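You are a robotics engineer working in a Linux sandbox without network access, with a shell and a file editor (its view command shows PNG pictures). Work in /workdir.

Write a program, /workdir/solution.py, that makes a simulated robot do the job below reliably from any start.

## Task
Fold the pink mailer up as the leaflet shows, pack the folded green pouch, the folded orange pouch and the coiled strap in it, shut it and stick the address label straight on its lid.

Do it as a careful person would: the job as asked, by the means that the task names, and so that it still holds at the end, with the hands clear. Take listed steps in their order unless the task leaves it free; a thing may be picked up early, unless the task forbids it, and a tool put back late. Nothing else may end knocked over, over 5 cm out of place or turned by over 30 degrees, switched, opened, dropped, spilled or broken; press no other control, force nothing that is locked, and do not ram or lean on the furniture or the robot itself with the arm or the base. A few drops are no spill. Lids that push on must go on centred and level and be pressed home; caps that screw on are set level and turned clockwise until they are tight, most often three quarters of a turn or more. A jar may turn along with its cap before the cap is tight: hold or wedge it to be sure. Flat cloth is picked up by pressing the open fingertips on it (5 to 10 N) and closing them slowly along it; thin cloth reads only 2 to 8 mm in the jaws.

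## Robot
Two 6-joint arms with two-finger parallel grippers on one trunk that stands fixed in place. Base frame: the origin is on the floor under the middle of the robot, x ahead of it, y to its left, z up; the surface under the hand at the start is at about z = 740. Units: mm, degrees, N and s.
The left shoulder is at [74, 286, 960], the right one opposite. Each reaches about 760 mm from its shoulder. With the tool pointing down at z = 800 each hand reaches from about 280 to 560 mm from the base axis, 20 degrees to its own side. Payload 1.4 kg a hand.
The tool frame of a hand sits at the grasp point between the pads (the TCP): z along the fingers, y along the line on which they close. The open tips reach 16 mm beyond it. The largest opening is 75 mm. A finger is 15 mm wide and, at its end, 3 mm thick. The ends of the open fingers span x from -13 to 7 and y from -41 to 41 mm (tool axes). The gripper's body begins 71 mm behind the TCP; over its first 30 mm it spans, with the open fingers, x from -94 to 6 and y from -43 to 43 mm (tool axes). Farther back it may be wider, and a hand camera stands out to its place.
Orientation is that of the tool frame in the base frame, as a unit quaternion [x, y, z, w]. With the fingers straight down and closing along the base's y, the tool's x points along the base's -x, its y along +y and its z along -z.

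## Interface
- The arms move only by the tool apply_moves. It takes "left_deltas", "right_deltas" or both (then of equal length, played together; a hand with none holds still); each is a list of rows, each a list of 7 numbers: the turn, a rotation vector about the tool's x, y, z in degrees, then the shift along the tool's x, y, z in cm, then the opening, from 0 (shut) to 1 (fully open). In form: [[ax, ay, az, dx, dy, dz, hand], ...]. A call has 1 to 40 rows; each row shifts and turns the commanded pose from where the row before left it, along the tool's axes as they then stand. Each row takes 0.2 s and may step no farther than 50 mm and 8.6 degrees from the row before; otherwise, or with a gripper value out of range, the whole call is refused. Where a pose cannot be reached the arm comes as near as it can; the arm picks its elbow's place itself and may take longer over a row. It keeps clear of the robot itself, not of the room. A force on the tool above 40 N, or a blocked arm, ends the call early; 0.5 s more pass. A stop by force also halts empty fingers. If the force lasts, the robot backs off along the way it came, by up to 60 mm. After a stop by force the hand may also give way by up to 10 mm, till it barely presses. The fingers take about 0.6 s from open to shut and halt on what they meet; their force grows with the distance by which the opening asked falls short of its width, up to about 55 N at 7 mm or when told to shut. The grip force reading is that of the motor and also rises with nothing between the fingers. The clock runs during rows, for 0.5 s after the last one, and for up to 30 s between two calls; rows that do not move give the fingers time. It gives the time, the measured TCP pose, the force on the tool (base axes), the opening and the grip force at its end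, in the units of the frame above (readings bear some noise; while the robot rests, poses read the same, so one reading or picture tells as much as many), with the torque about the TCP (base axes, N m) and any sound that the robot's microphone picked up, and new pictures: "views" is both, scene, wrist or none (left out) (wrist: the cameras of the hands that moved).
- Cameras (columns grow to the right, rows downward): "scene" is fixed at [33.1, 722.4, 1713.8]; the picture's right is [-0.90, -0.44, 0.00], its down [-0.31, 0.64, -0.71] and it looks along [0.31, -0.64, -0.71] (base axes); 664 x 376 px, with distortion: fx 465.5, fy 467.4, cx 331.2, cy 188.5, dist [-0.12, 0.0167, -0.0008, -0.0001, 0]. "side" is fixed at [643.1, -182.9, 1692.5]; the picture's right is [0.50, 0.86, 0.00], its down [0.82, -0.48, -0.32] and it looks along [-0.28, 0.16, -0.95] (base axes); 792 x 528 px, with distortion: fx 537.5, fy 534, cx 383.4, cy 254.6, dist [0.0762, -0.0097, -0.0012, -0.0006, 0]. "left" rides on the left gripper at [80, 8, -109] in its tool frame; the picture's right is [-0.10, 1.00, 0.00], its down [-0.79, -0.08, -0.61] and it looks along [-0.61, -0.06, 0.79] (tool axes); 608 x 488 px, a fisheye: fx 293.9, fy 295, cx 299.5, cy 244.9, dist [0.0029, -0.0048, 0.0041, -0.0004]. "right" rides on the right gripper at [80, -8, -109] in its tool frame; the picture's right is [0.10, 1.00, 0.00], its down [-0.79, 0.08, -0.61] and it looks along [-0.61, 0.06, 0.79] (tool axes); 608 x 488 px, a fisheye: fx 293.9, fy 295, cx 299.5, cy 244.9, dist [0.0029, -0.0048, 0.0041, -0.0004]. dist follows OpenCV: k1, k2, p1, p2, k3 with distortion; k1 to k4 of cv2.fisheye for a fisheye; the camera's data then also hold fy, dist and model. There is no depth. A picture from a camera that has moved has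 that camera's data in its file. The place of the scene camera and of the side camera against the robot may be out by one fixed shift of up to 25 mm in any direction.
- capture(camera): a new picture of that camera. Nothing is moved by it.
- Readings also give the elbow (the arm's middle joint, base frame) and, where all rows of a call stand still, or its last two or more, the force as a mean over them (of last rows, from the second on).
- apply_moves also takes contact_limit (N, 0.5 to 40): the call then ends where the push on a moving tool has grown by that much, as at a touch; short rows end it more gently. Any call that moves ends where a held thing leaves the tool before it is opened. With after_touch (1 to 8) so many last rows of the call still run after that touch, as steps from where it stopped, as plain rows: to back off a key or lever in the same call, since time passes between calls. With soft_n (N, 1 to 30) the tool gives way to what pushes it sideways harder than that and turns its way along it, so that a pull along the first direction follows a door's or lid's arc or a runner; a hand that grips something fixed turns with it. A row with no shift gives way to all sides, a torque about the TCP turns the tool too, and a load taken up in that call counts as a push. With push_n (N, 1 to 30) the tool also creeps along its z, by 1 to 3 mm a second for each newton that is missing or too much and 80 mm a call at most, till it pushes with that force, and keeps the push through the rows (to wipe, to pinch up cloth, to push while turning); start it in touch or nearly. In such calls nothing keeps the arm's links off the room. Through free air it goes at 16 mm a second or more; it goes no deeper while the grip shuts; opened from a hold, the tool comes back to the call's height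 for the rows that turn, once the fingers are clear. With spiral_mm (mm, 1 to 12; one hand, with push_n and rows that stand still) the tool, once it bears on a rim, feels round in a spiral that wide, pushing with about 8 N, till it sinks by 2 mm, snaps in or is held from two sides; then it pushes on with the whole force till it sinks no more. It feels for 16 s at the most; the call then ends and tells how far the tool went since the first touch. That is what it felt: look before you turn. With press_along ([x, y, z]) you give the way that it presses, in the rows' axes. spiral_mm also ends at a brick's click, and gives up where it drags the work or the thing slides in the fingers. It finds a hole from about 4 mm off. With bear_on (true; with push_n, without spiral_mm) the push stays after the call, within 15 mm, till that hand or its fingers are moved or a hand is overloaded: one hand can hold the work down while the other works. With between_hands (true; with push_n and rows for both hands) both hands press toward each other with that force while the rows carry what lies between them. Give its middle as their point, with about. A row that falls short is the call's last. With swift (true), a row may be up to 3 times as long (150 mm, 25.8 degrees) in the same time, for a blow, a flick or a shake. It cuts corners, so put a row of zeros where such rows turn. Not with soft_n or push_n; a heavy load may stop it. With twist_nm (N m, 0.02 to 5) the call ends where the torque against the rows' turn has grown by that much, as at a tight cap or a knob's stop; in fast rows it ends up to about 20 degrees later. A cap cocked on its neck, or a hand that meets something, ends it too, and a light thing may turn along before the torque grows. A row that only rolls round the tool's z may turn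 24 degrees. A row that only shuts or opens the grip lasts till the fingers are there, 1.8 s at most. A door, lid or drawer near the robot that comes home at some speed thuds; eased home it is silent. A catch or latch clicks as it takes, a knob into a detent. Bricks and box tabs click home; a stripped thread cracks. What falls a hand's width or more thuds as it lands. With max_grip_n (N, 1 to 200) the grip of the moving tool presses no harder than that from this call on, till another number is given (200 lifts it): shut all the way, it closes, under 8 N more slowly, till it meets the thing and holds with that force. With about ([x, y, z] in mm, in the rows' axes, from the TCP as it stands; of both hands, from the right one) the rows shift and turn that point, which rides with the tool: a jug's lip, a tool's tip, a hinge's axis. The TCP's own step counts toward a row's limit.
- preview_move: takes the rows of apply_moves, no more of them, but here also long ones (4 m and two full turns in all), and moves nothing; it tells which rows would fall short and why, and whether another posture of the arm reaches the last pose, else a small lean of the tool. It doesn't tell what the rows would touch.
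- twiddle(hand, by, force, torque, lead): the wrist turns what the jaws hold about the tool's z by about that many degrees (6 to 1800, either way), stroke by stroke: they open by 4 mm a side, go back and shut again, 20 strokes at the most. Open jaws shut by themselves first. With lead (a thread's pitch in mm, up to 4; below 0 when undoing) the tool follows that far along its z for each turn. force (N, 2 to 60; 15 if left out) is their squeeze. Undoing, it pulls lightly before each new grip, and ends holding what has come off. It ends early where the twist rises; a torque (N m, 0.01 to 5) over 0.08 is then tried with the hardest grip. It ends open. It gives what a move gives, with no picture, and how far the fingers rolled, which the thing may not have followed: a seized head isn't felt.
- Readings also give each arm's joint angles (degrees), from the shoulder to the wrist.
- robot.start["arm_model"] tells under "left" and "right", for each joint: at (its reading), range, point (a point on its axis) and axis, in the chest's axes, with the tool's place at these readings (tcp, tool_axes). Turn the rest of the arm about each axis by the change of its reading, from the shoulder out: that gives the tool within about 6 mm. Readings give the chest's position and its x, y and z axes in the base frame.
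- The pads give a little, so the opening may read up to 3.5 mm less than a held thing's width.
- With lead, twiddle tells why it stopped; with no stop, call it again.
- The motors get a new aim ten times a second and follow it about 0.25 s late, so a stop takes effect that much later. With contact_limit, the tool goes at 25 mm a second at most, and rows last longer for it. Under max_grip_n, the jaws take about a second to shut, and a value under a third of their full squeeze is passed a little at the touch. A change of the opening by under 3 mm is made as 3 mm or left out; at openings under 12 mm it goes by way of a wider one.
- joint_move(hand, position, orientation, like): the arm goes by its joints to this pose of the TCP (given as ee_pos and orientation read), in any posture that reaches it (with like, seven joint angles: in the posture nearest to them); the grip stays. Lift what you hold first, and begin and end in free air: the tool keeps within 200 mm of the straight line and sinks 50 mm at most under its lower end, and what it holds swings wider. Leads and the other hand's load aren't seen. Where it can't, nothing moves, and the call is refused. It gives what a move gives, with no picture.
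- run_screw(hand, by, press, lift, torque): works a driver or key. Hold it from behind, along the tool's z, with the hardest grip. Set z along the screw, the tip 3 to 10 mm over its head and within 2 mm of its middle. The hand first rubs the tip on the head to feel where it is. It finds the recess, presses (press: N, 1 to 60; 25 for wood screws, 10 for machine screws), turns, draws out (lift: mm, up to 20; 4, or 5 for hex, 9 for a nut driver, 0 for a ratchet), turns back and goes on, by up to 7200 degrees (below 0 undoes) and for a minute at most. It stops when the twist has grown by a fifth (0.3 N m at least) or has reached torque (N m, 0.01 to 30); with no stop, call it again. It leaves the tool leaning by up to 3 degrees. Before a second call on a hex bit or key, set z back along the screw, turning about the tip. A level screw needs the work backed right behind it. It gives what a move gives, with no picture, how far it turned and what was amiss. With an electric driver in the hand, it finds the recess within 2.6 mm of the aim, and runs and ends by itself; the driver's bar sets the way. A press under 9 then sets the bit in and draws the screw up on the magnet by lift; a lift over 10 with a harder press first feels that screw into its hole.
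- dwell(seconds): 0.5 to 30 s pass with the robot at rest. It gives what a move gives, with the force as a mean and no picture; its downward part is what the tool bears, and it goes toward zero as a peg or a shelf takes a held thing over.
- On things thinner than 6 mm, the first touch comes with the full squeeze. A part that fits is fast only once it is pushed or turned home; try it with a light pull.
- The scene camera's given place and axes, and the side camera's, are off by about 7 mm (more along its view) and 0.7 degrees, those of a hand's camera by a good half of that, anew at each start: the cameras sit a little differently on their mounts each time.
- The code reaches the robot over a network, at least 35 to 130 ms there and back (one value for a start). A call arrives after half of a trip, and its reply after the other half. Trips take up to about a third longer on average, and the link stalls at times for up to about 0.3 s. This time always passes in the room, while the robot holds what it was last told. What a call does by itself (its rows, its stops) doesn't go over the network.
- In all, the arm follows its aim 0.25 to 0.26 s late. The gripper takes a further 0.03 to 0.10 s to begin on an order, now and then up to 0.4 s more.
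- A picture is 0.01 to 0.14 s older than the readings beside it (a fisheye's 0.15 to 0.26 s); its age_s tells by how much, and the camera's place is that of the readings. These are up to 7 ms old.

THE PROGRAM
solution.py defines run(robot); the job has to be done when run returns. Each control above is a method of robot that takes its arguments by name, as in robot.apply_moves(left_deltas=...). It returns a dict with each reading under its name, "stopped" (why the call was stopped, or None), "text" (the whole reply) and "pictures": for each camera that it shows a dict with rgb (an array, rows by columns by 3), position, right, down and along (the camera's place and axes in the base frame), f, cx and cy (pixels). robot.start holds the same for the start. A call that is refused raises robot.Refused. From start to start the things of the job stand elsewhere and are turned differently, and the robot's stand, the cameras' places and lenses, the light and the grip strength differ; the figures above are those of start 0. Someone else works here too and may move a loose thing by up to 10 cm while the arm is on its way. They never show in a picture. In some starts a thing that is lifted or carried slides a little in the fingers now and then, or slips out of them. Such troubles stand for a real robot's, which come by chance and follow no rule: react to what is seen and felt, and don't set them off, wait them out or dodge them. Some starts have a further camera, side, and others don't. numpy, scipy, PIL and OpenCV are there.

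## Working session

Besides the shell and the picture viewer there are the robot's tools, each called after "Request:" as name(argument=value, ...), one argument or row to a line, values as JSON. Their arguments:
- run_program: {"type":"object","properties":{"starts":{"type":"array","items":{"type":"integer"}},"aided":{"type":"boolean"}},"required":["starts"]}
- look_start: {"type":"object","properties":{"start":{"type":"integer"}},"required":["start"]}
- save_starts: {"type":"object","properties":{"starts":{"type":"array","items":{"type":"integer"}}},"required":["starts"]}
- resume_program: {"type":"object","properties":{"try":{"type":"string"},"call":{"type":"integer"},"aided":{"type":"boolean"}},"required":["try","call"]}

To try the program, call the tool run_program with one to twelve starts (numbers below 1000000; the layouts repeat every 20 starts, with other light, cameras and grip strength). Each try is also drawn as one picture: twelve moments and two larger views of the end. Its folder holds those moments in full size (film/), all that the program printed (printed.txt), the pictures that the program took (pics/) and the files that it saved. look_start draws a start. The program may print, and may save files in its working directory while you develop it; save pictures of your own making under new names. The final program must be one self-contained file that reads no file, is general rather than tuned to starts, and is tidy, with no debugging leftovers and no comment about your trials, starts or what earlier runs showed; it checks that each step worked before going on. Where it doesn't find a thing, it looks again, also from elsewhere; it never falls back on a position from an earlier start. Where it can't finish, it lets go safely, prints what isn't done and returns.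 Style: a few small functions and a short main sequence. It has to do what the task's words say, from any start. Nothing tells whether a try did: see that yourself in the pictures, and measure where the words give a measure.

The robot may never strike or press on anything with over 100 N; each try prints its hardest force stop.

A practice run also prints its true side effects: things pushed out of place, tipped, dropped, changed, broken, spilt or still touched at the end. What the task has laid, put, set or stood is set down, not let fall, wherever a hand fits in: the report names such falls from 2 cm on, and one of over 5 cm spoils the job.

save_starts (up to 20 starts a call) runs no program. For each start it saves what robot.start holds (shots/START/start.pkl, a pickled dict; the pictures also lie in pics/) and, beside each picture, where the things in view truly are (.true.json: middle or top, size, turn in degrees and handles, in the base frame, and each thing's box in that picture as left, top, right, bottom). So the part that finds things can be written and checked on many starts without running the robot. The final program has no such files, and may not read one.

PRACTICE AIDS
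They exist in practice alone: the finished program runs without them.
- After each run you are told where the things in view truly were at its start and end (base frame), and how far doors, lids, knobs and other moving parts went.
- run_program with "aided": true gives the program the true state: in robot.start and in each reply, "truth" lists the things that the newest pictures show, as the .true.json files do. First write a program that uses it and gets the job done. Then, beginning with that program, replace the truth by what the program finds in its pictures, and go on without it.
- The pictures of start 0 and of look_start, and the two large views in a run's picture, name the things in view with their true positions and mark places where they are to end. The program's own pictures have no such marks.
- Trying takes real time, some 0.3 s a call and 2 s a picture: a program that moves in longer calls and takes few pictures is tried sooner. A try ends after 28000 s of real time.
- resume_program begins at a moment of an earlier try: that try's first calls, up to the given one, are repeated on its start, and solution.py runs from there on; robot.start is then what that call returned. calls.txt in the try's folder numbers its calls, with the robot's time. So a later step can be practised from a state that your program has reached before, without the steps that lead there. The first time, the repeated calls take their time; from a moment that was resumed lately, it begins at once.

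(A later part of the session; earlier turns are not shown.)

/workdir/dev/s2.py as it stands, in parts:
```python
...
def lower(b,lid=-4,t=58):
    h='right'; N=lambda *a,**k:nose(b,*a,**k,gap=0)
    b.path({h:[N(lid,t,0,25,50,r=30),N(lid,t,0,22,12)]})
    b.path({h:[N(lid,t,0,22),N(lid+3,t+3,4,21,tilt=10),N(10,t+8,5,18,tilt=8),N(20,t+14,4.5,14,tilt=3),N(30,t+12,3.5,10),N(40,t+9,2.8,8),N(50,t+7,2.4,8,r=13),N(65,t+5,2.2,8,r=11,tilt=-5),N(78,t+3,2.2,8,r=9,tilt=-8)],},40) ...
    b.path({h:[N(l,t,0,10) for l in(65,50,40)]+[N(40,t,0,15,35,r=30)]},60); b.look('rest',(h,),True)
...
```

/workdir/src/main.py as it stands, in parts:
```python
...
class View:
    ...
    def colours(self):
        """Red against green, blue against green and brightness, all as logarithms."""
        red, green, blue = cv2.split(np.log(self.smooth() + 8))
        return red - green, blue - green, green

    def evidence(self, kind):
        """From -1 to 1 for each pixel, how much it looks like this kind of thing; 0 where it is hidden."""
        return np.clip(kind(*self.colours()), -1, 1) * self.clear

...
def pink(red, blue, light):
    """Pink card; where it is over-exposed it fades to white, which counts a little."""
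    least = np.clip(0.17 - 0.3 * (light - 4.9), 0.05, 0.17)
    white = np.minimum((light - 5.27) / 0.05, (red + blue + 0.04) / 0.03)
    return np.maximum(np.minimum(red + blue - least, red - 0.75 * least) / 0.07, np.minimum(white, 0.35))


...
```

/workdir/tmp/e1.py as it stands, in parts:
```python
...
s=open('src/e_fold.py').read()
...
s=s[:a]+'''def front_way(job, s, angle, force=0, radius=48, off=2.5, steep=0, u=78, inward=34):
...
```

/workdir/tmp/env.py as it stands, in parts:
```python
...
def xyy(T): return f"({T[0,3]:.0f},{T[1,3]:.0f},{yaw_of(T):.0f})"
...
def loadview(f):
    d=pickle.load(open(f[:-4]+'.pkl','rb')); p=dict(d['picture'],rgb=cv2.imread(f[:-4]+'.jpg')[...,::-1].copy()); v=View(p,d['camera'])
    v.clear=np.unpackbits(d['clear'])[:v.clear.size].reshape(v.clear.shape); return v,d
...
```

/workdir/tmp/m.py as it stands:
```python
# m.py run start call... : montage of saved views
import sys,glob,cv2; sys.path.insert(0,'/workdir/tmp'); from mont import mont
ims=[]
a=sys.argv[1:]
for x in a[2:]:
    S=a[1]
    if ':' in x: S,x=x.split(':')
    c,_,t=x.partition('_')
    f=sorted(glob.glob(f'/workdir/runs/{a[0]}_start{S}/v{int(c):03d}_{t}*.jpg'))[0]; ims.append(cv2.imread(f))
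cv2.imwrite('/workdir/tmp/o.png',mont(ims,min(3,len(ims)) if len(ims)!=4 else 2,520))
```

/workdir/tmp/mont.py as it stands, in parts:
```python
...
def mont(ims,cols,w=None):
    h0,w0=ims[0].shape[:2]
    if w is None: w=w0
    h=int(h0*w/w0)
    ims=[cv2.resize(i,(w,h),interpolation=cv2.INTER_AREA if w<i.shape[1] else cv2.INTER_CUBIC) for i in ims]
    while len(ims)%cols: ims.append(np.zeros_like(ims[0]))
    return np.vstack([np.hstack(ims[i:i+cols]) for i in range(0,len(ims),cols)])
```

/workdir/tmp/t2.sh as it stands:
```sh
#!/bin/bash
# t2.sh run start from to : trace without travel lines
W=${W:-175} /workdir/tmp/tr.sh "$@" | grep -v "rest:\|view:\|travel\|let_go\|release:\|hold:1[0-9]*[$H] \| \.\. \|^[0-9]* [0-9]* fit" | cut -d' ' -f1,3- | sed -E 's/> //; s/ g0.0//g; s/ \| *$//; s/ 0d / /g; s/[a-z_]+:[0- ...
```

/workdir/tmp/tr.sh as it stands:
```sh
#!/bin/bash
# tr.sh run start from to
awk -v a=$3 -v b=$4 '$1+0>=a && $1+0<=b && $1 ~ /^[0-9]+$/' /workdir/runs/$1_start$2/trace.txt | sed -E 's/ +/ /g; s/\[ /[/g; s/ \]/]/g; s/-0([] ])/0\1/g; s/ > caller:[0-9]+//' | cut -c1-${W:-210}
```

```bash
cd /workdir; ls runs/091_start27/v0[4-9]*.jpg | tr '\n' ' ' | sed 's/runs.091_start27.//g'; ls runs/091_start30/v3[89]*.jpg; ls runs/091_start34/v1[0-3]*.jpg  runs/091_start34/v5[0-3]*.jpg| tr '\n' ' ' | sed 's/runs.091_start34.//g'; python tmp/m.py 091 27 46 30:396 30:290 34:119 34:503 39:282;  W=240 bash tmp/t2.sh 091 38 343 366 | grep -v "rest"; W=240 bash tmp/t2.sh 091 39 406 414
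```

```text
v040_right.jpg v043_right.jpg v046_right.jpg v049_right.jpg v052_right.jpg v056_left.jpg v059_left.jpg v064_right.jpg v067_right.jpg v072_right.jpg v075_right.jpg v077_scene.jpg v077_side.jpg runs/091_start30/v381_left.jpg
runs/091_start30/v396_right.jpg
v107_right.jpg v110_right.jpg v119_right.jpg v123_right.jpg v126_right.jpg v130_right.jpg v500_right.jpg v503_right.jpg v506_right.jpg v513_right.jpg v520_right.jpg v526_scene.jpg v526_side.jpg v536_right.jpg v539_right.jpg 343 raise_side:1659 | r [57 -15 2] e[13 1 -1] 3d F[4 0 24] | l [-98 20 66] e[0 -8 -9] 2d F[-1 0 2] g18.4 | Ltop=2.6 Lfe=89 Lout=86.2 Lbe=88
344 catch_up:765 | l [-97 23 70] e[1 -5 -5] 1d F[0 0 -2] g18.4 | Ltop=3 Lout=86 Lbe=89 Rout=1
345 catch_up:765 | l [-96 25 72] e[2 -3 -3] 1d F[-1 -1 -1] g18.4
346 raise_side:1661 | r [55 -15 2] e[11 1 -1] 2d F[6 0 24] | l [-96 18 57] e[-2 -10 -11] 3d F[-4 1 4] g29.4 | Ltop=4.3 Lfe=96 Lout=90.8 Linn=8.8 Lbe=92 Rout=0.6
347 raise_side:1663 | r [56 -15 2] e[12 1 -1] 3d F[4 0 24] | l [-96 18 55] e[-6 -10 -6] 2d F[-7 -3 12] g32.4 | Ltop=8.5 Lout=92.9 Lfe=139 front=85 Lbe=105 box=(398, 4, -98, 0)
348 raise_side:1664 | r [61 -17 0] e[17 -1 -3] 3d F[1 0 23] | l [-94 20 55] e[-7 -8 2] 2d F[-11 -9 19] g30.0 | Ltop=12.8 Lout=93.4 Lfe=149 Lbe=109 box=(398, 4, -99, 0)
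349 raise_side:1668 | r [57 -15 2] e[13 1 -1] 3d F[4 1 23] | l [-91 26 85] e[4 -2 -1] 1d F[-1 0 -2] g29.4 | Linn=9.1 Ltop=2.8 Lout=89.8 Lfe=90 Lbe=90
350 raise_side:1659 | r [57 -15 2] e[13 1 -1] 3d F[4 0 24] | l [-96 21 70] e[1 -7 -7] 2d F[0 -1 0] g20.5 | Lfe=89 Lout=86.6 Lbe=89
351 catch_up:765 | l [-96 22 72] e[1 -6 -5] 1d F[-1 -1 1] g20.5 | Ltop=3 Linn=9 Lout=86 Rout=1
352 catch_up:765 | l [-95 25 75] e[3 -3 -2] 1d F[-1 1 -2] g20.5 | Lout=87
353 raise_side:1661 | r [56 -15 2] e[12 1 -1] 2d F[6 0 23] | l [-97 19 56] e[-3 -9 -13] 3d F[-4 0 4] g32.1 | Ltop=4.3 Lfe=97 Lout=90.8 Linn=8.7 Lbe=93 Rout=0.6
354 raise_side:1663 | r [57 -15 2] e[13 1 -1] 2d F[3 0 24] | l [-96 19 54] e[-7 -9 -7] 2d F[-9 -2 12] g35.4 | Ltop=8.8 Lout=93.4 Lfe=143 Lbe=108
355 raise_side:1664 | r [61 -17 0] e[17 -1 -3] 4d F[0 1 22] | l [-100 21 40] e[-15 -7 -11] 4d F[-1 2 4] g35.1 | Ltop=-0.2 Lout=91.9 Lfe=129 Linn=8.4 Lbe=101 box=(400, 2, -100, 0)
356 raise_side:1666 | r [67 -16 1] e[23 0 -1] 4d F[3 0 25] | l [-101 5 17] e[-26 -23 -27] 8d F[-9 -9 11] g55.1 | Lfe=112 Lout=91.8 front=84 Rout=0.8 Linn=8.0 Lbe=98 box=(400, -8, -101, 0)
356 SEAT_SIDE -1
357 seat_side:1689 | r [69 -16 0] e[25 0 -2] 5d F[2 1 24] | l [-117 29 29] e[-38 -1 11] 8d F[-14 -10 20] g36.2 | Lout=94.3 Ltop=9.5 Lfe=155 Rout=0.6 Linn=9.5 Lbe=115 back=78 box=(402, -10, -102, 0)
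358 seat_side:1691 | r [66 -12 3] e[22 4 0] 4d F[4 0 13] | Lout=94.4 Ltop=9.4 Lfe=157 Lbe=117
359 seat_side:1693 | l [-100 31 22] e[-7 1 4] 2d F[-1 -1 3] | Lout=92.0 Lfe=112 Ltop=10.3 Lbe=99 Linn=17.4 Rout=0.5 box=(403, -11, -103, 0)
360 seat_side:1701 | l [-90 27 88] e[-8 -3 -5] 2d F[0 0 -1] g30.0 | Linn=11.3 Ltop=3.8 Lfe=91 Lout=89.9 Rout=0.2 Lbe=90 box=(405, -16, -104, 0)
366 fit 71 0.59 (423,-41,-98)
406 raise_side:1666 | r [54 -17 0] e[10 -1 -3] 2d F[0 1 22] | l [-80 23 36] e[-5 -5 -7] 1d F[0 0 2] g56.7 | Ltop=71.6 Lout=90.4 Linn=48.3 back=83
406 SEAT_SIDE -1
407 seat_side:1689 | r [53 -17 0] e[9 -1 -3] 2d F[0 0 23] | l [-76 31 20] e[4 1 2] 2d F[-1 -3 3] g37.4 | Linn=68.9 Lout=89.8 Ltop=83.7 back=84
408 seat_side:1691 | r [50 -13 3] e[6 3 1] 1d F[2 -2 9] | Linn=68.7 Lout=89.7 Ltop=83.9
409 seat_side:1693 | l [-85 31 21] e[8 1 3] 2d F[1 0 1] g8.7 | Lout=90.0 Linn=112.1 Ltop=67.9 Rout=0.2 box=(429, -12, -99, 0)
410 seat_side:1695 | l [-86 29 17] e[7 -1 4] 3d F[-1 -5 17] g8.5 | Linn=112.4 Ltop=67.6
411 seat_side:1697 | l [-86 29 15] e[7 -1 2] 3d F[1 -3 14] g9.2 | Lout=89.7 Linn=101.9 Ltop=78.4
412 .. seat_side:1697 ['heard: click, click']
412 seat_side:1697 | l [-86 28 11] e[7 -2 -2] 2d F[2 -1 18] g9.7 | Linn=99.7 Ltop=80.7 front=87 back=88
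413 .. seat_side:1700 ['stopped in row 3 (left hand): the force on the tool passed its limit at 42 N (the readings are from after the stop); the commanded pose is now the measured one']
413 seat_side:1700 | l [-84 33 16] e[-1 3 -2] 3d F[0 -1 -2] g19.2 | Lout=89.6 Linn=99.3 Ltop=79.9 front=88 box=(431, -12, -99, 0)
413 TROUBLE stopped in row 3 (left hand): the force on the tool passed its limit at 42 N (the readings are from after the stop); the commanded pose is now the measured one
413 TROUBLE stopped in row 3 (left hand): the force on the tool passed its limit at 42 N (the readings are from after the stop); the commanded pose is now the measured one
```

View /workdir/tmp/o.png

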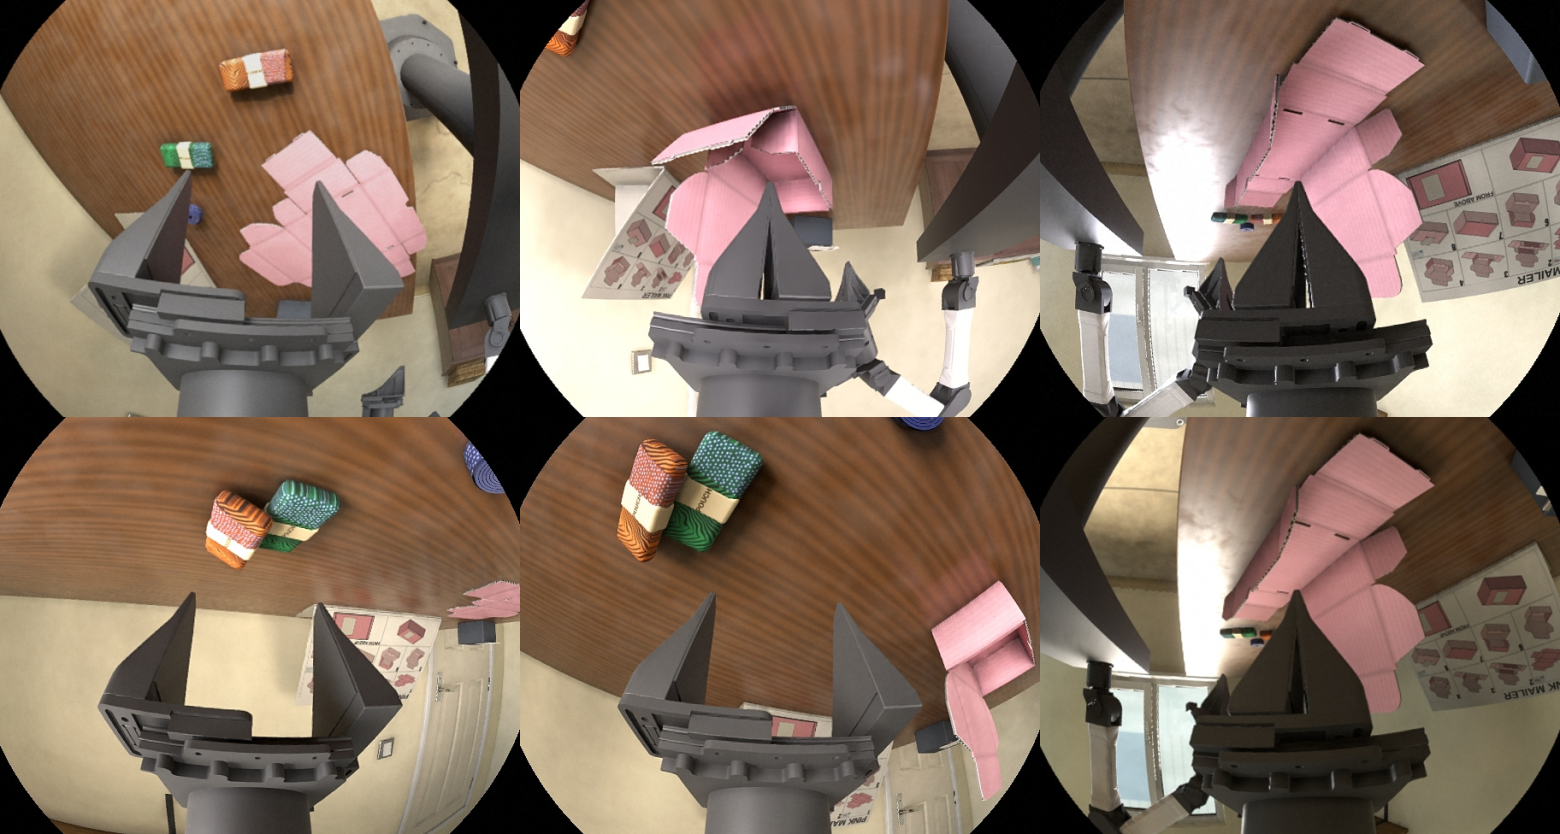

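```bash
cd /workdir; cat > tmp/roll.py <<'EOF'
import re,glob,sys
for f in sorted(sum([glob.glob(f'/workdir/runs/{r}_start*/trace.txt') for r in sys.argv[1:]],[])):
    st={}; out=[]; 
    for l in open(f):
        for k,v in re.findall(r'(\w+)=(-?[\d.]+)',l.split('|')[-1]) if '>' in l else []: st[k]=float(v)
        if 'ROLL_SIDE' in l:
            if out: print(f.split('/')[-2],s,' '.join(out))
            out=[]; s='L' if '-1' in l else 'R'; n=0
        m=re.search(r'> (raise_side|seat_side):(\d+)',l)
        if m:
            e=re.search(r'\| %s \[[^]]*\] e\[([^]]*)\]'%s.lower(),l)
            if e and (m[1]=='raise_side' and e and '|' in l and l.count('|')>2):
                ee=[round(float(x)) for x in e[1].split()]
                out.append(f"{m[2][-2:]}:{st.get(s+'top',0):.0f}/{st.get(s+'inn',0):.0f}({ee[0]*(1 if s=='R' else -1)},{ee[2]})")
    if out: print(f.split('/')[-2],s,' '.join(out))
EOF
python tmp/roll.py 086 091 | cut -c1-190
```

```text
086_start0 L 56:16/22(-7,10) 60:31/22(0,-1) 60:62/22(1,-4) 60:99/26(9,-9) 60:97/19(8,-9)
086_start0 R 56:8/17(-2,3) 60:18/23(0,1) 60:48/23(-1,0) 60:90/23(6,-3) 60:92/19(5,-5)
086_start1 L 56:11/21(-4,5) 60:24/25(-4,2) 60:54/23(1,-3) 60:98/24(8,-9) 60:94/18(8,-8)
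086_start1 R 56:8/18(-3,2) 60:18/23(-1,1) 60:52/23(-2,-1) 60:93/26(5,-4) 60:94/19(6,-5)
086_start11 L 56:11/28(-6,6) 60:20/33(-2,2) 60:49/34(0,-2) 60:90/34(6,-7) 60:88/26(7,-6)
086_start11 R 56:14/20(-5,4) 60:30/22(-4,1) 60:53/22(0,-3) 60:98/22(6,-8) 60:96/17(7,-8)
086_start12 L 56:11/26(-7,7) 60:26/30(-2,0) 60:53/30(1,-3) 60:93/30(10,-7) 60:88/22(7,-6)
086_start12 R 56:10/20(-3,4) 60:25/24(-4,2) 60:56/24(-2,-1) 60:90/26(5,-4) 60:93/19(5,-5)
086_start17 L 56:10/27(-3,4) 60:23/34(-4,1) 60:52/35(0,-3) 60:77/24(3,3) 60:85/25(8,-4) 60:89/31(8,-7)
086_start17 R 56:8/17(2,-1) 60:6/11(11,-9) 60:12/11(16,-6) 60:14/11(18,2) 60:11/11(32,11)
086_start2 L 56:11/21(-3,4) 60:24/23(-1,2) 60:58/22(0,-3) 60:93/27(7,-7) 60:94/19(8,-7)
086_start2 R 56:7/22(-2,2) 60:15/29(0,0) 60:46/29(0,-1) 60:90/30(5,-5) 60:88/25(6,-5)
086_start3 L 56:8/22(-3,5) 60:18/29(-2,2) 60:36/30(0,1) 60:89/29(8,-6) 60:88/22(7,-6)
086_start3 R 56:10/20(-3,7) 60:21/24(0,3) 60:45/24(0,1) 60:94/26(7,-5) 60:93/19(8,-4)
086_start8 L 56:13/25(-6,6) 60:28/31(-3,1) 60:53/31(0,-3) 60:98/32(6,-9) 60:92/23(8,-8)
086_start8 R 56:2/12(2,-10) 60:3/11(4,-9) 60:7/11(8,-5) 60:11/11(11,1) 60:10/11(23,11)
091_start24 L 59:12/22(-5,6) 61:33/23(-3,0) 63:60/22(0,-3) 64:73/16(2,5) 64:88/20(12,-3) 66:98/23(10,-9)
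091_start24 R 59:2/13(5,-11) 61:5/13(6,-9) 63:9/13(10,-6) 64:14/13(13,0) 68:4/14(2,-6) 59:2/13(5,-14) 61:6/13(7,-11) 63:11/13(13,-7) 64:14/13(15,2) 68:4/14(2,-6) 59:3/14(5,-12) 61:16/25(0,-4
091_start25 L 59:12/21(-3,9) 61:25/24(0,2) 63:47/24(2,1) 64:98/27(9,-8) 66:94/19(11,-5)
091_start25 R 59:12/23(-4,9) 61:27/23(-2,4) 63:64/22(0,-2) 64:86/29(5,1) 64:82/38(8,-4) 66:95/32(8,-13)
091_start26 L 59:10/26(-4,6) 61:19/34(-4,3) 63:49/35(1,-2) 64:97/35(9,-9) 66:88/25(8,-7)
091_start26 R 59:13/20(-5,6) 61:28/23(-4,2) 63:54/23(-1,-1) 64:99/25(6,-7) 66:95/18(6,-6)
091_start30 L 59:13/17(-3,5) 61:29/20(-1,0) 63:57/20(0,-3) 64:92/24(8,-7) 66:95/17(10,-6)
091_start33 L 59:10/28(-5,4) 61:15/37(-5,4) 63:40/41(-1,-2) 64:98/38(7,-12) 66:88/29(5,-10)
091_start33 R 59:9/22(-4,4) 61:20/29(-5,3) 63:42/30(-3,1) 64:88/30(5,-4) 66:92/23(7,-6)
091_start34 L 59:9/27(-6,6) 61:20/35(-5,3) 63:45/38(-2,-2) 64:86/26(2,1) 64:84/30(4,-4) 66:98/31(9,-12)
091_start34 R 59:6/22(1,-2) 61:16/30(1,-2) 63:52/31(0,-4) 64:88/32(8,-6) 66:96/26(10,-10)
091_start36 L 59:12/24(-6,8) 61:26/26(-4,3) 63:58/25(0,-3) 64:98/31(7,-9) 66:94/21(6,-8)
091_start36 R 59:12/19(-5,5) 61:30/23(-6,2) 63:59/23(-2,-2) 64:99/25(6,-6) 66:96/18(5,-6)
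091_start38 L 59:-2/4(22,4) 61:2/8(0,-9) 63:1/8(6,-12) 64:1/8(9,-5) 68:3/9(-3,0) 59:3/9(0,-9) 61:4/9(2,-11) 63:8/9(6,-6) 64:13/9(7,2) 68:3/9(-4,-1) 59:3/9(-1,-7) 61:4/9(3,-13) 63:9/9(7,-7) 6
091_start39 L 59:3/9(0,-8) 61:5/9(3,-9) 63:6/9(6,-5) 64:7/9(10,1) 68:5/12(-2,-1) 59:3/10(0,-8) 61:6/8(5,-11) 63:9/8(9,-7) 64:10/8(11,2) 68:5/12(-3,-1) 59:3/10(0,-7) 61:18/21(-4,-2) 63:56/21(
```

```bash
cd /workdir; W=200 bash tmp/t2.sh 091 34 90 127; cat > tmp/q.py <<'EOF'
exec(open('/workdir/tmp/env.py').read())
for c in (90,107,110,119,126,503,506,513,520,536):
    f=glob.glob(f'runs/091_start34/v{c:03d}_*.jpg')[0]; v,d=loadview(f)
    print(c,[(n[7:10],t['centre'],t['yaw'],t.get('tilt')) for n,t in d['truth'].items() if 'pouch' in n],[xyy(T) for T in d['things'].values()])
EOF
python tmp/q.py;  W=200 bash tmp/t2.sh 091 34 500 524
```

```text
 110 SET_ASIDE orange pouch
 130 swivel:1195 | r [335 140 77] e[-1 -1 -3] F[0 2 -2]
 144 pick:1153 | r [273 169 38] e[0 1 5] 1d F[-1 8 -1] g74.9
100 pick:1154 | r [273 168 19] e[-1 0 6] 1d F[-1 2 0] g74.9
101 pick:1156 | r [273 171 19] e[0 4 8] 1d F[-2 7 0] g45.8
101 picked orange pouch 0.69 (675,-24,147) err(15,-1,2) (675,-24,171) (47, 22, -6, 75) 45.8
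102 .. set_aside:1213 ['stopped in row 2 (right hand): the held thing left the tool; the commanded pose is now the measured one']
102 set_aside:1213 | r [276 168 23] e[3 0 -15] 1d F[-1 3 -1] g3.6
103 set_aside:1213 | r [271 164 28] e[-3 -3 -10] 1d F[-2 6 -3] | l [-237 -28 209] e[0 1 -1] F[0 1 0] g74.9
104 set_aside:1220 | r [272 168 119] e[-2 1 1] F[-1 5 0] g74.9
107 SET_ASIDE orange pouch
111 pick:1153 | r [262 177 33] e[-5 0 4] 1d F[-1 1 0] g74.9
112 pick:1154 | r [262 179 16] e[-5 2 7] 1d F[0 -6 1] g74.9
113 pick:1156 | r [262 179 14] e[-5 2 5] 1d F[-1 0 0] g45.2
113 picked orange pouch 0.68 (690,-8,166) err(10,-5,3) (690,-8,-170) (47, 30, 0, 75) 45.2
114 set_aside:1213 | r [262 170 20] e[-5 -7 -15] 2d F[0 1 -2] g45.2
116 set_aside:1218 | r [606 -150 31] e[6 13 20] 3d F[-2 -3 8] g45.2
117 set_aside:1220 | r [598 -162 87] e[-3 1 -3] 1d F[2 1 -1] g74.9
119 find orange pouch 0.29 (486,-445,6) err(25,-6,-174)
120 set_aside:1224 | r [599 -162 167] e[-2 1 -4] 1d F[1 1 -2] g74.9
126 find orange pouch 0.41 (518,-444,-168) err(-7,-7,12)
127 make_room:1233 | r [582 -167 230] e[1 1 0] F[-1 -1 -1] g74.9
90 [('gre', [508.0, -332.0, 749.0], -154.0, 0), ('ora', [662.0, -55.0, 749.0], 115.0, 0)] ['(498,-324,-153)', '(648,-46,116)', '(330,-325,-155)', '(650,438,-86)']
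107 [('gre', [508.0, -332.0, 749.0], -154.0, 0), ('ora', [698.0, -16.0, 749.0], 163.0, 0)] ['(499,-325,28)', '(675,-24,147)', '(330,-325,-155)', '(650,438,-86)']
110 [('gre', [508.0, -332.0, 749.0], -154.0, 0), ('ora', [698.0, -16.0, 749.0], 163.0, 0)] ['(499,-325,28)', '(690,-5,165)', '(330,-325,-155)', '(650,438,-86)']
119 [('gre', [487.0, -409.0, 749.0], 179.0, 0), ('ora', [511.0, -451.0, 759.0], -180.0, 28)] ['(499,-325,28)', '(474,-432,-168)', '(330,-325,-155)', '(650,438,-86)']
126 [('gre', [487.0, -409.0, 749.0], 179.0, 0), ('ora', [511.0, -451.0, 759.0], -180.0, 28)] ['(499,-325,28)', '(485,-445,7)', '(330,-325,-155)', '(650,438,-86)']
503 [('gre', [487.0, -409.0, 749.0], 179.0, 0), ('ora', [511.0, -451.0, 759.0], -180.0, 28)] ['(499,-325,28)', '(513,-444,-174)', '(330,-325,-155)', '(650,438,-86)']
506 [('gre', [487.0, -409.0, 749.0], 179.0, 0), ('ora', [511.0, -451.0, 759.0], -180.0, 28)] ['(478,-402,-179)', '(513,-444,-174)', '(330,-325,-155)', '(650,438,-86)']
513 [('gre', [490.0, -406.0, 749.0], 176.0, 0), ('ora', [513.0, -451.0, 758.0], 177.0, 26)] ['(479,-403,-0)', '(513,-444,-174)', '(330,-325,-155)', '(650,438,-86)']
520 [('gre', [492.0, -404.0, 749.0], 174.0, 0), ('ora', [514.0, -450.0, 758.0], 175.0, 26)] ['(482,-399,177)', '(513,-444,-174)', '(330,-325,-155)', '(650,438,-86)']
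536 [('gre', [493.0, -402.0, 749.0], 173.0, 0), ('ora', [514.0, -450.0, 758.0], 175.0, 25)] ['(484,-398,-5)', '(513,-444,-174)', '(330,-325,-155)', '(650,438,-86)']
500 look (408,-5,-90) err(-3,-17,1) back=87
500 PACK_ITEM green pouch
507 pick:1153 | r [394 48 28] e[4 -4 2] 2d F[0 1 1] g74.9
508 pick:1154 | r [394 46 8] e[5 -6 2] 2d F[1 1 1] g74.9
509 pick:1156 | r [395 45 6] e[6 -7 0] 2d F[0 -1 1] g55.4
510 pick:1159 | r [394 45 77] e[4 -7 -4] 2d F[1 -1 -1] g74.9
514 pick:1153 | r [392 50 27] e[8 -6 2] 2d F[1 2 0] g74.9
515 pick:1154 | r [391 49 7] e[7 -7 2] 2d F[0 0 1] g74.9
516 pick:1156 | r [391 50 7] e[7 -6 1] 2d F[0 -1 1] g56.4
517 pick:1159 | r [389 48 76] e[5 -8 -4] 2d F[0 -1 -1] g74.9
521 pick:1153 | r [389 51 27] e[7 -7 1] 2d F[1 0 1] g74.9
522 pick:1154 | r [388 51 8] e[6 -7 2] 2d F[0 -1 1] g74.9
523 pick:1156 | r [388 50 5] e[7 -8 0] 2d F[0 -1 1] g56.9
524 pick:1159 | r [387 51 77] e[6 -7 -4] 2d F[0 0 -1] g74.9
524 TROUBLE could not grip the green pouch
```

```bash
cd /workdir; cat > tmp/wing.py <<'EOF'
import re,glob,sys
for f in sorted(sum([glob.glob(f'/workdir/runs/{r}_start*/trace.txt') for r in sys.argv[1:]],[])):
    st={}; out=[]; s=None
    for l in open(f):
        for k,v in re.findall(r'(\w+)=(-?[\d.]+)',l.split('|')[-1]) if '>' in l else []: st[k]=float(v)
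        if 'FOLD_WING' in l: s='L' if '-1' in l else 'R'; out.append('|'+s)
        if 'BEND_TUCK' in l: out.append('|T')
        if 'LOWER_LID' in l: out.append('|lower')
        if re.search(r'> fold_wing:\d+>wait',l):
            e=re.search(r'\| %s \[([^]]*)\] e\[([^]]*)\]'%s.lower(),l); out.append(f"{st.get(s+'wing'):.0f} lid{st.get('lid',0):.0f} e({' '.join(e[2].split())})")
        if re.search(r'> fold_wing:\d+>ungrab',l): out.append(f"->{st.get(s+'wing'):.0f}")
        if re.search(r'> bend_tuck:\d+>wait',l):
            e=re.search(r'\| r \[([^]]*)\] e\[([^]]*)\]',l); out.append(f"{st.get('tuck'):.0f} lid{st.get('lid',0):.0f} e({' '.join(e[2].split())})")
        if re.search(r'> bend_tuck:\d+>ungrab',l): out.append(f"->{st.get('tuck'):.0f}")
    if out: print(f.split('/')[-2][-7:],' '.join(out))
EOF
python tmp/wing.py 086 089 090 091 | cut -c1-250; grep -h -A16 "FOLD_WING" runs/090_start0/trace.txt | grep "fold_wing" | sed -E 's/ +/ /g' | cut -c1-200 | tail -14
```

```text
_start0 |L 162 lid-7 e(2 6 10) ->91 |R 148 lid-7 e(3 3 11) ->83 |T 151 lid-6 e(4 -5 -6) ->86
_start1 |L 151 lid-7 e(-1 5 8) ->85 |R 161 lid-6 e(-2 4 8) ->91 |T 155 lid-6 e(5 -7 -10) ->89
start11 |L 167 lid-6 e(5 6 11) ->94 |R 153 lid-7 e(1 3 9) ->86 |T 155 lid-7 e(7 -8 -14) ->88
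start12 |L 156 lid-7 e(2 6 10) ->88 |R 163 lid-7 e(-3 6 11) ->93 |T 156 lid-6 e(5 -6 -14) ->88
_start2 |L 160 lid-6 e(1 5 8) ->91 |R 160 lid-7 e(-1 5 10) ->90 |T 155 lid-4 e(7 -7 -14) ->88
_start3 |L 158 lid-7 e(0 7 10) ->89 |R 161 lid-6 e(-2 5 10) ->91 |T 154 lid-6 e(5 -3 -6) ->88
_start8 |lower
_start0 |lower |L 109 lid1 e(-25 17 10) ->91 |R 150 lid-4 e(-2 8 14) ->88 |lower
start24 |L 160 lid-6 e(-3 3 -2) ->90 |R 155 lid-6 e(2 2 1) ->87 |T 154 lid-1 e(19 -17 -39) ->69 |T 95 lid-1 e(19 -17 -42) ->65 |T 106 lid-1 e(20 -17 -40) ->66 |T 154 lid-1 e(6 -6 -16) ->89 |lower |lower |lower
start25 |L 163 lid-6 e(-1 7 5) ->92 |R 172 lid-6 e(-2 6 1) ->98 |T 116 lid-10 e(0 15 21) ->71 |T 116 lid-11 e(2 13 20) ->74 |T 116 lid-12 e(1 14 19) ->71 |T 116 lid-13 e(-0 10 18) ->69 |T 116 lid-12 e(0 10 18) ->69 |T 116 lid-12 e(1 11 19) ->69 |T 11
start26 |L 166 lid-6 e(5 8 14) ->94 |R 167 lid-7 e(-5 10 13) ->94 |T 156 lid-8 e(4 -2 -8) ->89 |lower
start33 |L 160 lid-6 e(6 7 13) ->90 |R 159 lid-7 e(-2 9 14) ->90 |T 156 lid-4 e(5 -5 -15) ->88 |lower
start36 |L 163 lid-7 e(5 9 12) ->92 |R 159 lid-7 e(-2 8 12) ->90 |T 154 lid-1 e(5 -8 -16) ->88 |lower
582 960 > fold_wing:1765 | l [-121 69 110] e[-0 -0 1] 0d F[ 1 -1 1] g0.0 | 
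583 964 > fold_wing:1766 | r [ 58 -60 42] e[ 2 -4 -0] 2d F[ 5 3 18] g2.5 | l [-78 54 112] e[-25 17 10] 6d F[-10 -4 2] g0.0 | Lwing=109 front=89 lid=1 tuck=91 box=(420, -142, -97, 0)
584 967 > fold_wing:1767>wait:769 | l [-78 54 113] e[-25 17 10] 6d F[-7 -2 1] g0.0 | tuck=90
585 971 > fold_wing:1768 | r [ 58 -57 42] e[ 2 -1 0] 1d F[ 1 -0 14] g2.5 | l [-148 -3 87] e[ 1 1 -2] 1d F[ 1 1 -3] g0.0 | front=90 Lwing=91 box=(419, -141, -96, 0)
586 973 > fold_wing:1771>ungrab:1305 | r [ 88 -60 79] e[ 0 -3 -2] 0d F[-0 -1 -1] g35.5 | box=(418, -141, -96, 0)
592 980 > fold_wing:1763>grab:1296 | l [-56 -55 47] e[-0 1 5] 0d F[1 1 1] g29.5 | 
593 982 > fold_wing:1763>grab:1297 | l [-56 -56 46] e[0 0 4] 0d F[0 1 1] g2.5 | box=(418, -140, -95, 0)
594 983 > fold_wing:1763>grab:1300 | l [-59 -57 43] e[-3 -0 1] 1d F[-2 -0 15] g2.5 | 
595 987 > fold_wing:1764>travel:745 | r [176 -5 97] e[1 1 1] 0d F[-0 0 2] g0.0 | 
596 989 > fold_wing:1765 | r [121 74 105] e[ 0 -1 -2] 0d F[ 2 4 -1] g0.0 | 
597 994 > fold_wing:1766 | r [ 52 50 118] e[-1 8 14] 3d F[ 2 -4 2] g0.0 | l [-56 -60 42] e[-0 -4 0] 1d F[-3 1 15] g2.5 | Rwing=150 lid=-4 tuck=80 box=(421, -139, -94, 0)
598 997 > fold_wing:1767>wait:769 | r [ 51 49 118] e[-2 8 14] 3d F[ 0 -3 1] g0.0 | 
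599 1000 > fold_wing:1768 | r [148 -2 95] e[-2 -1 -1] 0d F[-1 0 -1] g0.0 | l [-58 -57 43] e[-2 0 1] 1d F[ 0 1 14] g2.5 | Rwing=88
600 1002 > fold_wing:1771>ungrab:1305 | l [-86 -56 80] e[ 2 0 -0] 0d F[ 2 3 -2] g36.5 | 
```

```bash
cd /workdir; cat > tmp/q.py <<'EOF'
exec(open('/workdir/tmp/env.py').read())
ims=[]
def pink2(red, blue, light):
    return np.minimum(pink(red,blue,light),(blue+0.24)/0.06)
for S,c in ((30,396),(39,282),(25,562),(24,548)):
    v,d=loadview(glob.glob(f'runs/091_start{S}/v{c:03d}_*.jpg')[0])
    r,b,l=v.colours(); e=v.evidence(pink); m=e>0.9
    print(S,[np.percentile(x[m],(1,5,50,95,99)).round(2).tolist() for x in (r,b,l)])
    ims+=[v.picture['rgb'][...,::-1]]+[cv2.cvtColor(np.uint8((v.evidence(k)+1)*127),cv2.COLOR_GRAY2BGR) for k in (pink,pink2)]
cv2.imwrite('tmp/o.png',mont(ims,3,400))
EOF
python tmp/q.py
```

```text
30 [[0.14, 0.19, 0.35, 0.49, 0.56], [-0.24, -0.21, 0.06, 0.09, 0.1], [3.71, 4.08, 5.02, 5.38, 5.4]]
39 [[0.3, 0.32, 0.35, 0.41, 0.42], [-0.13, -0.1, -0.03, -0.02, -0.01], [4.03, 4.16, 4.85, 5.05, 5.12]]
25 [[0.22, 0.26, 0.32, 0.43, 0.56], [-0.12, -0.1, -0.02, 0.0, 0.02], [3.67, 3.91, 4.97, 5.22, 5.27]]
24 [[0.28, 0.32, 0.36, 0.44, 0.48], [-0.19, -0.07, 0.04, 0.06, 0.07], [3.8, 3.96, 4.86, 5.19, 5.2]]
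```

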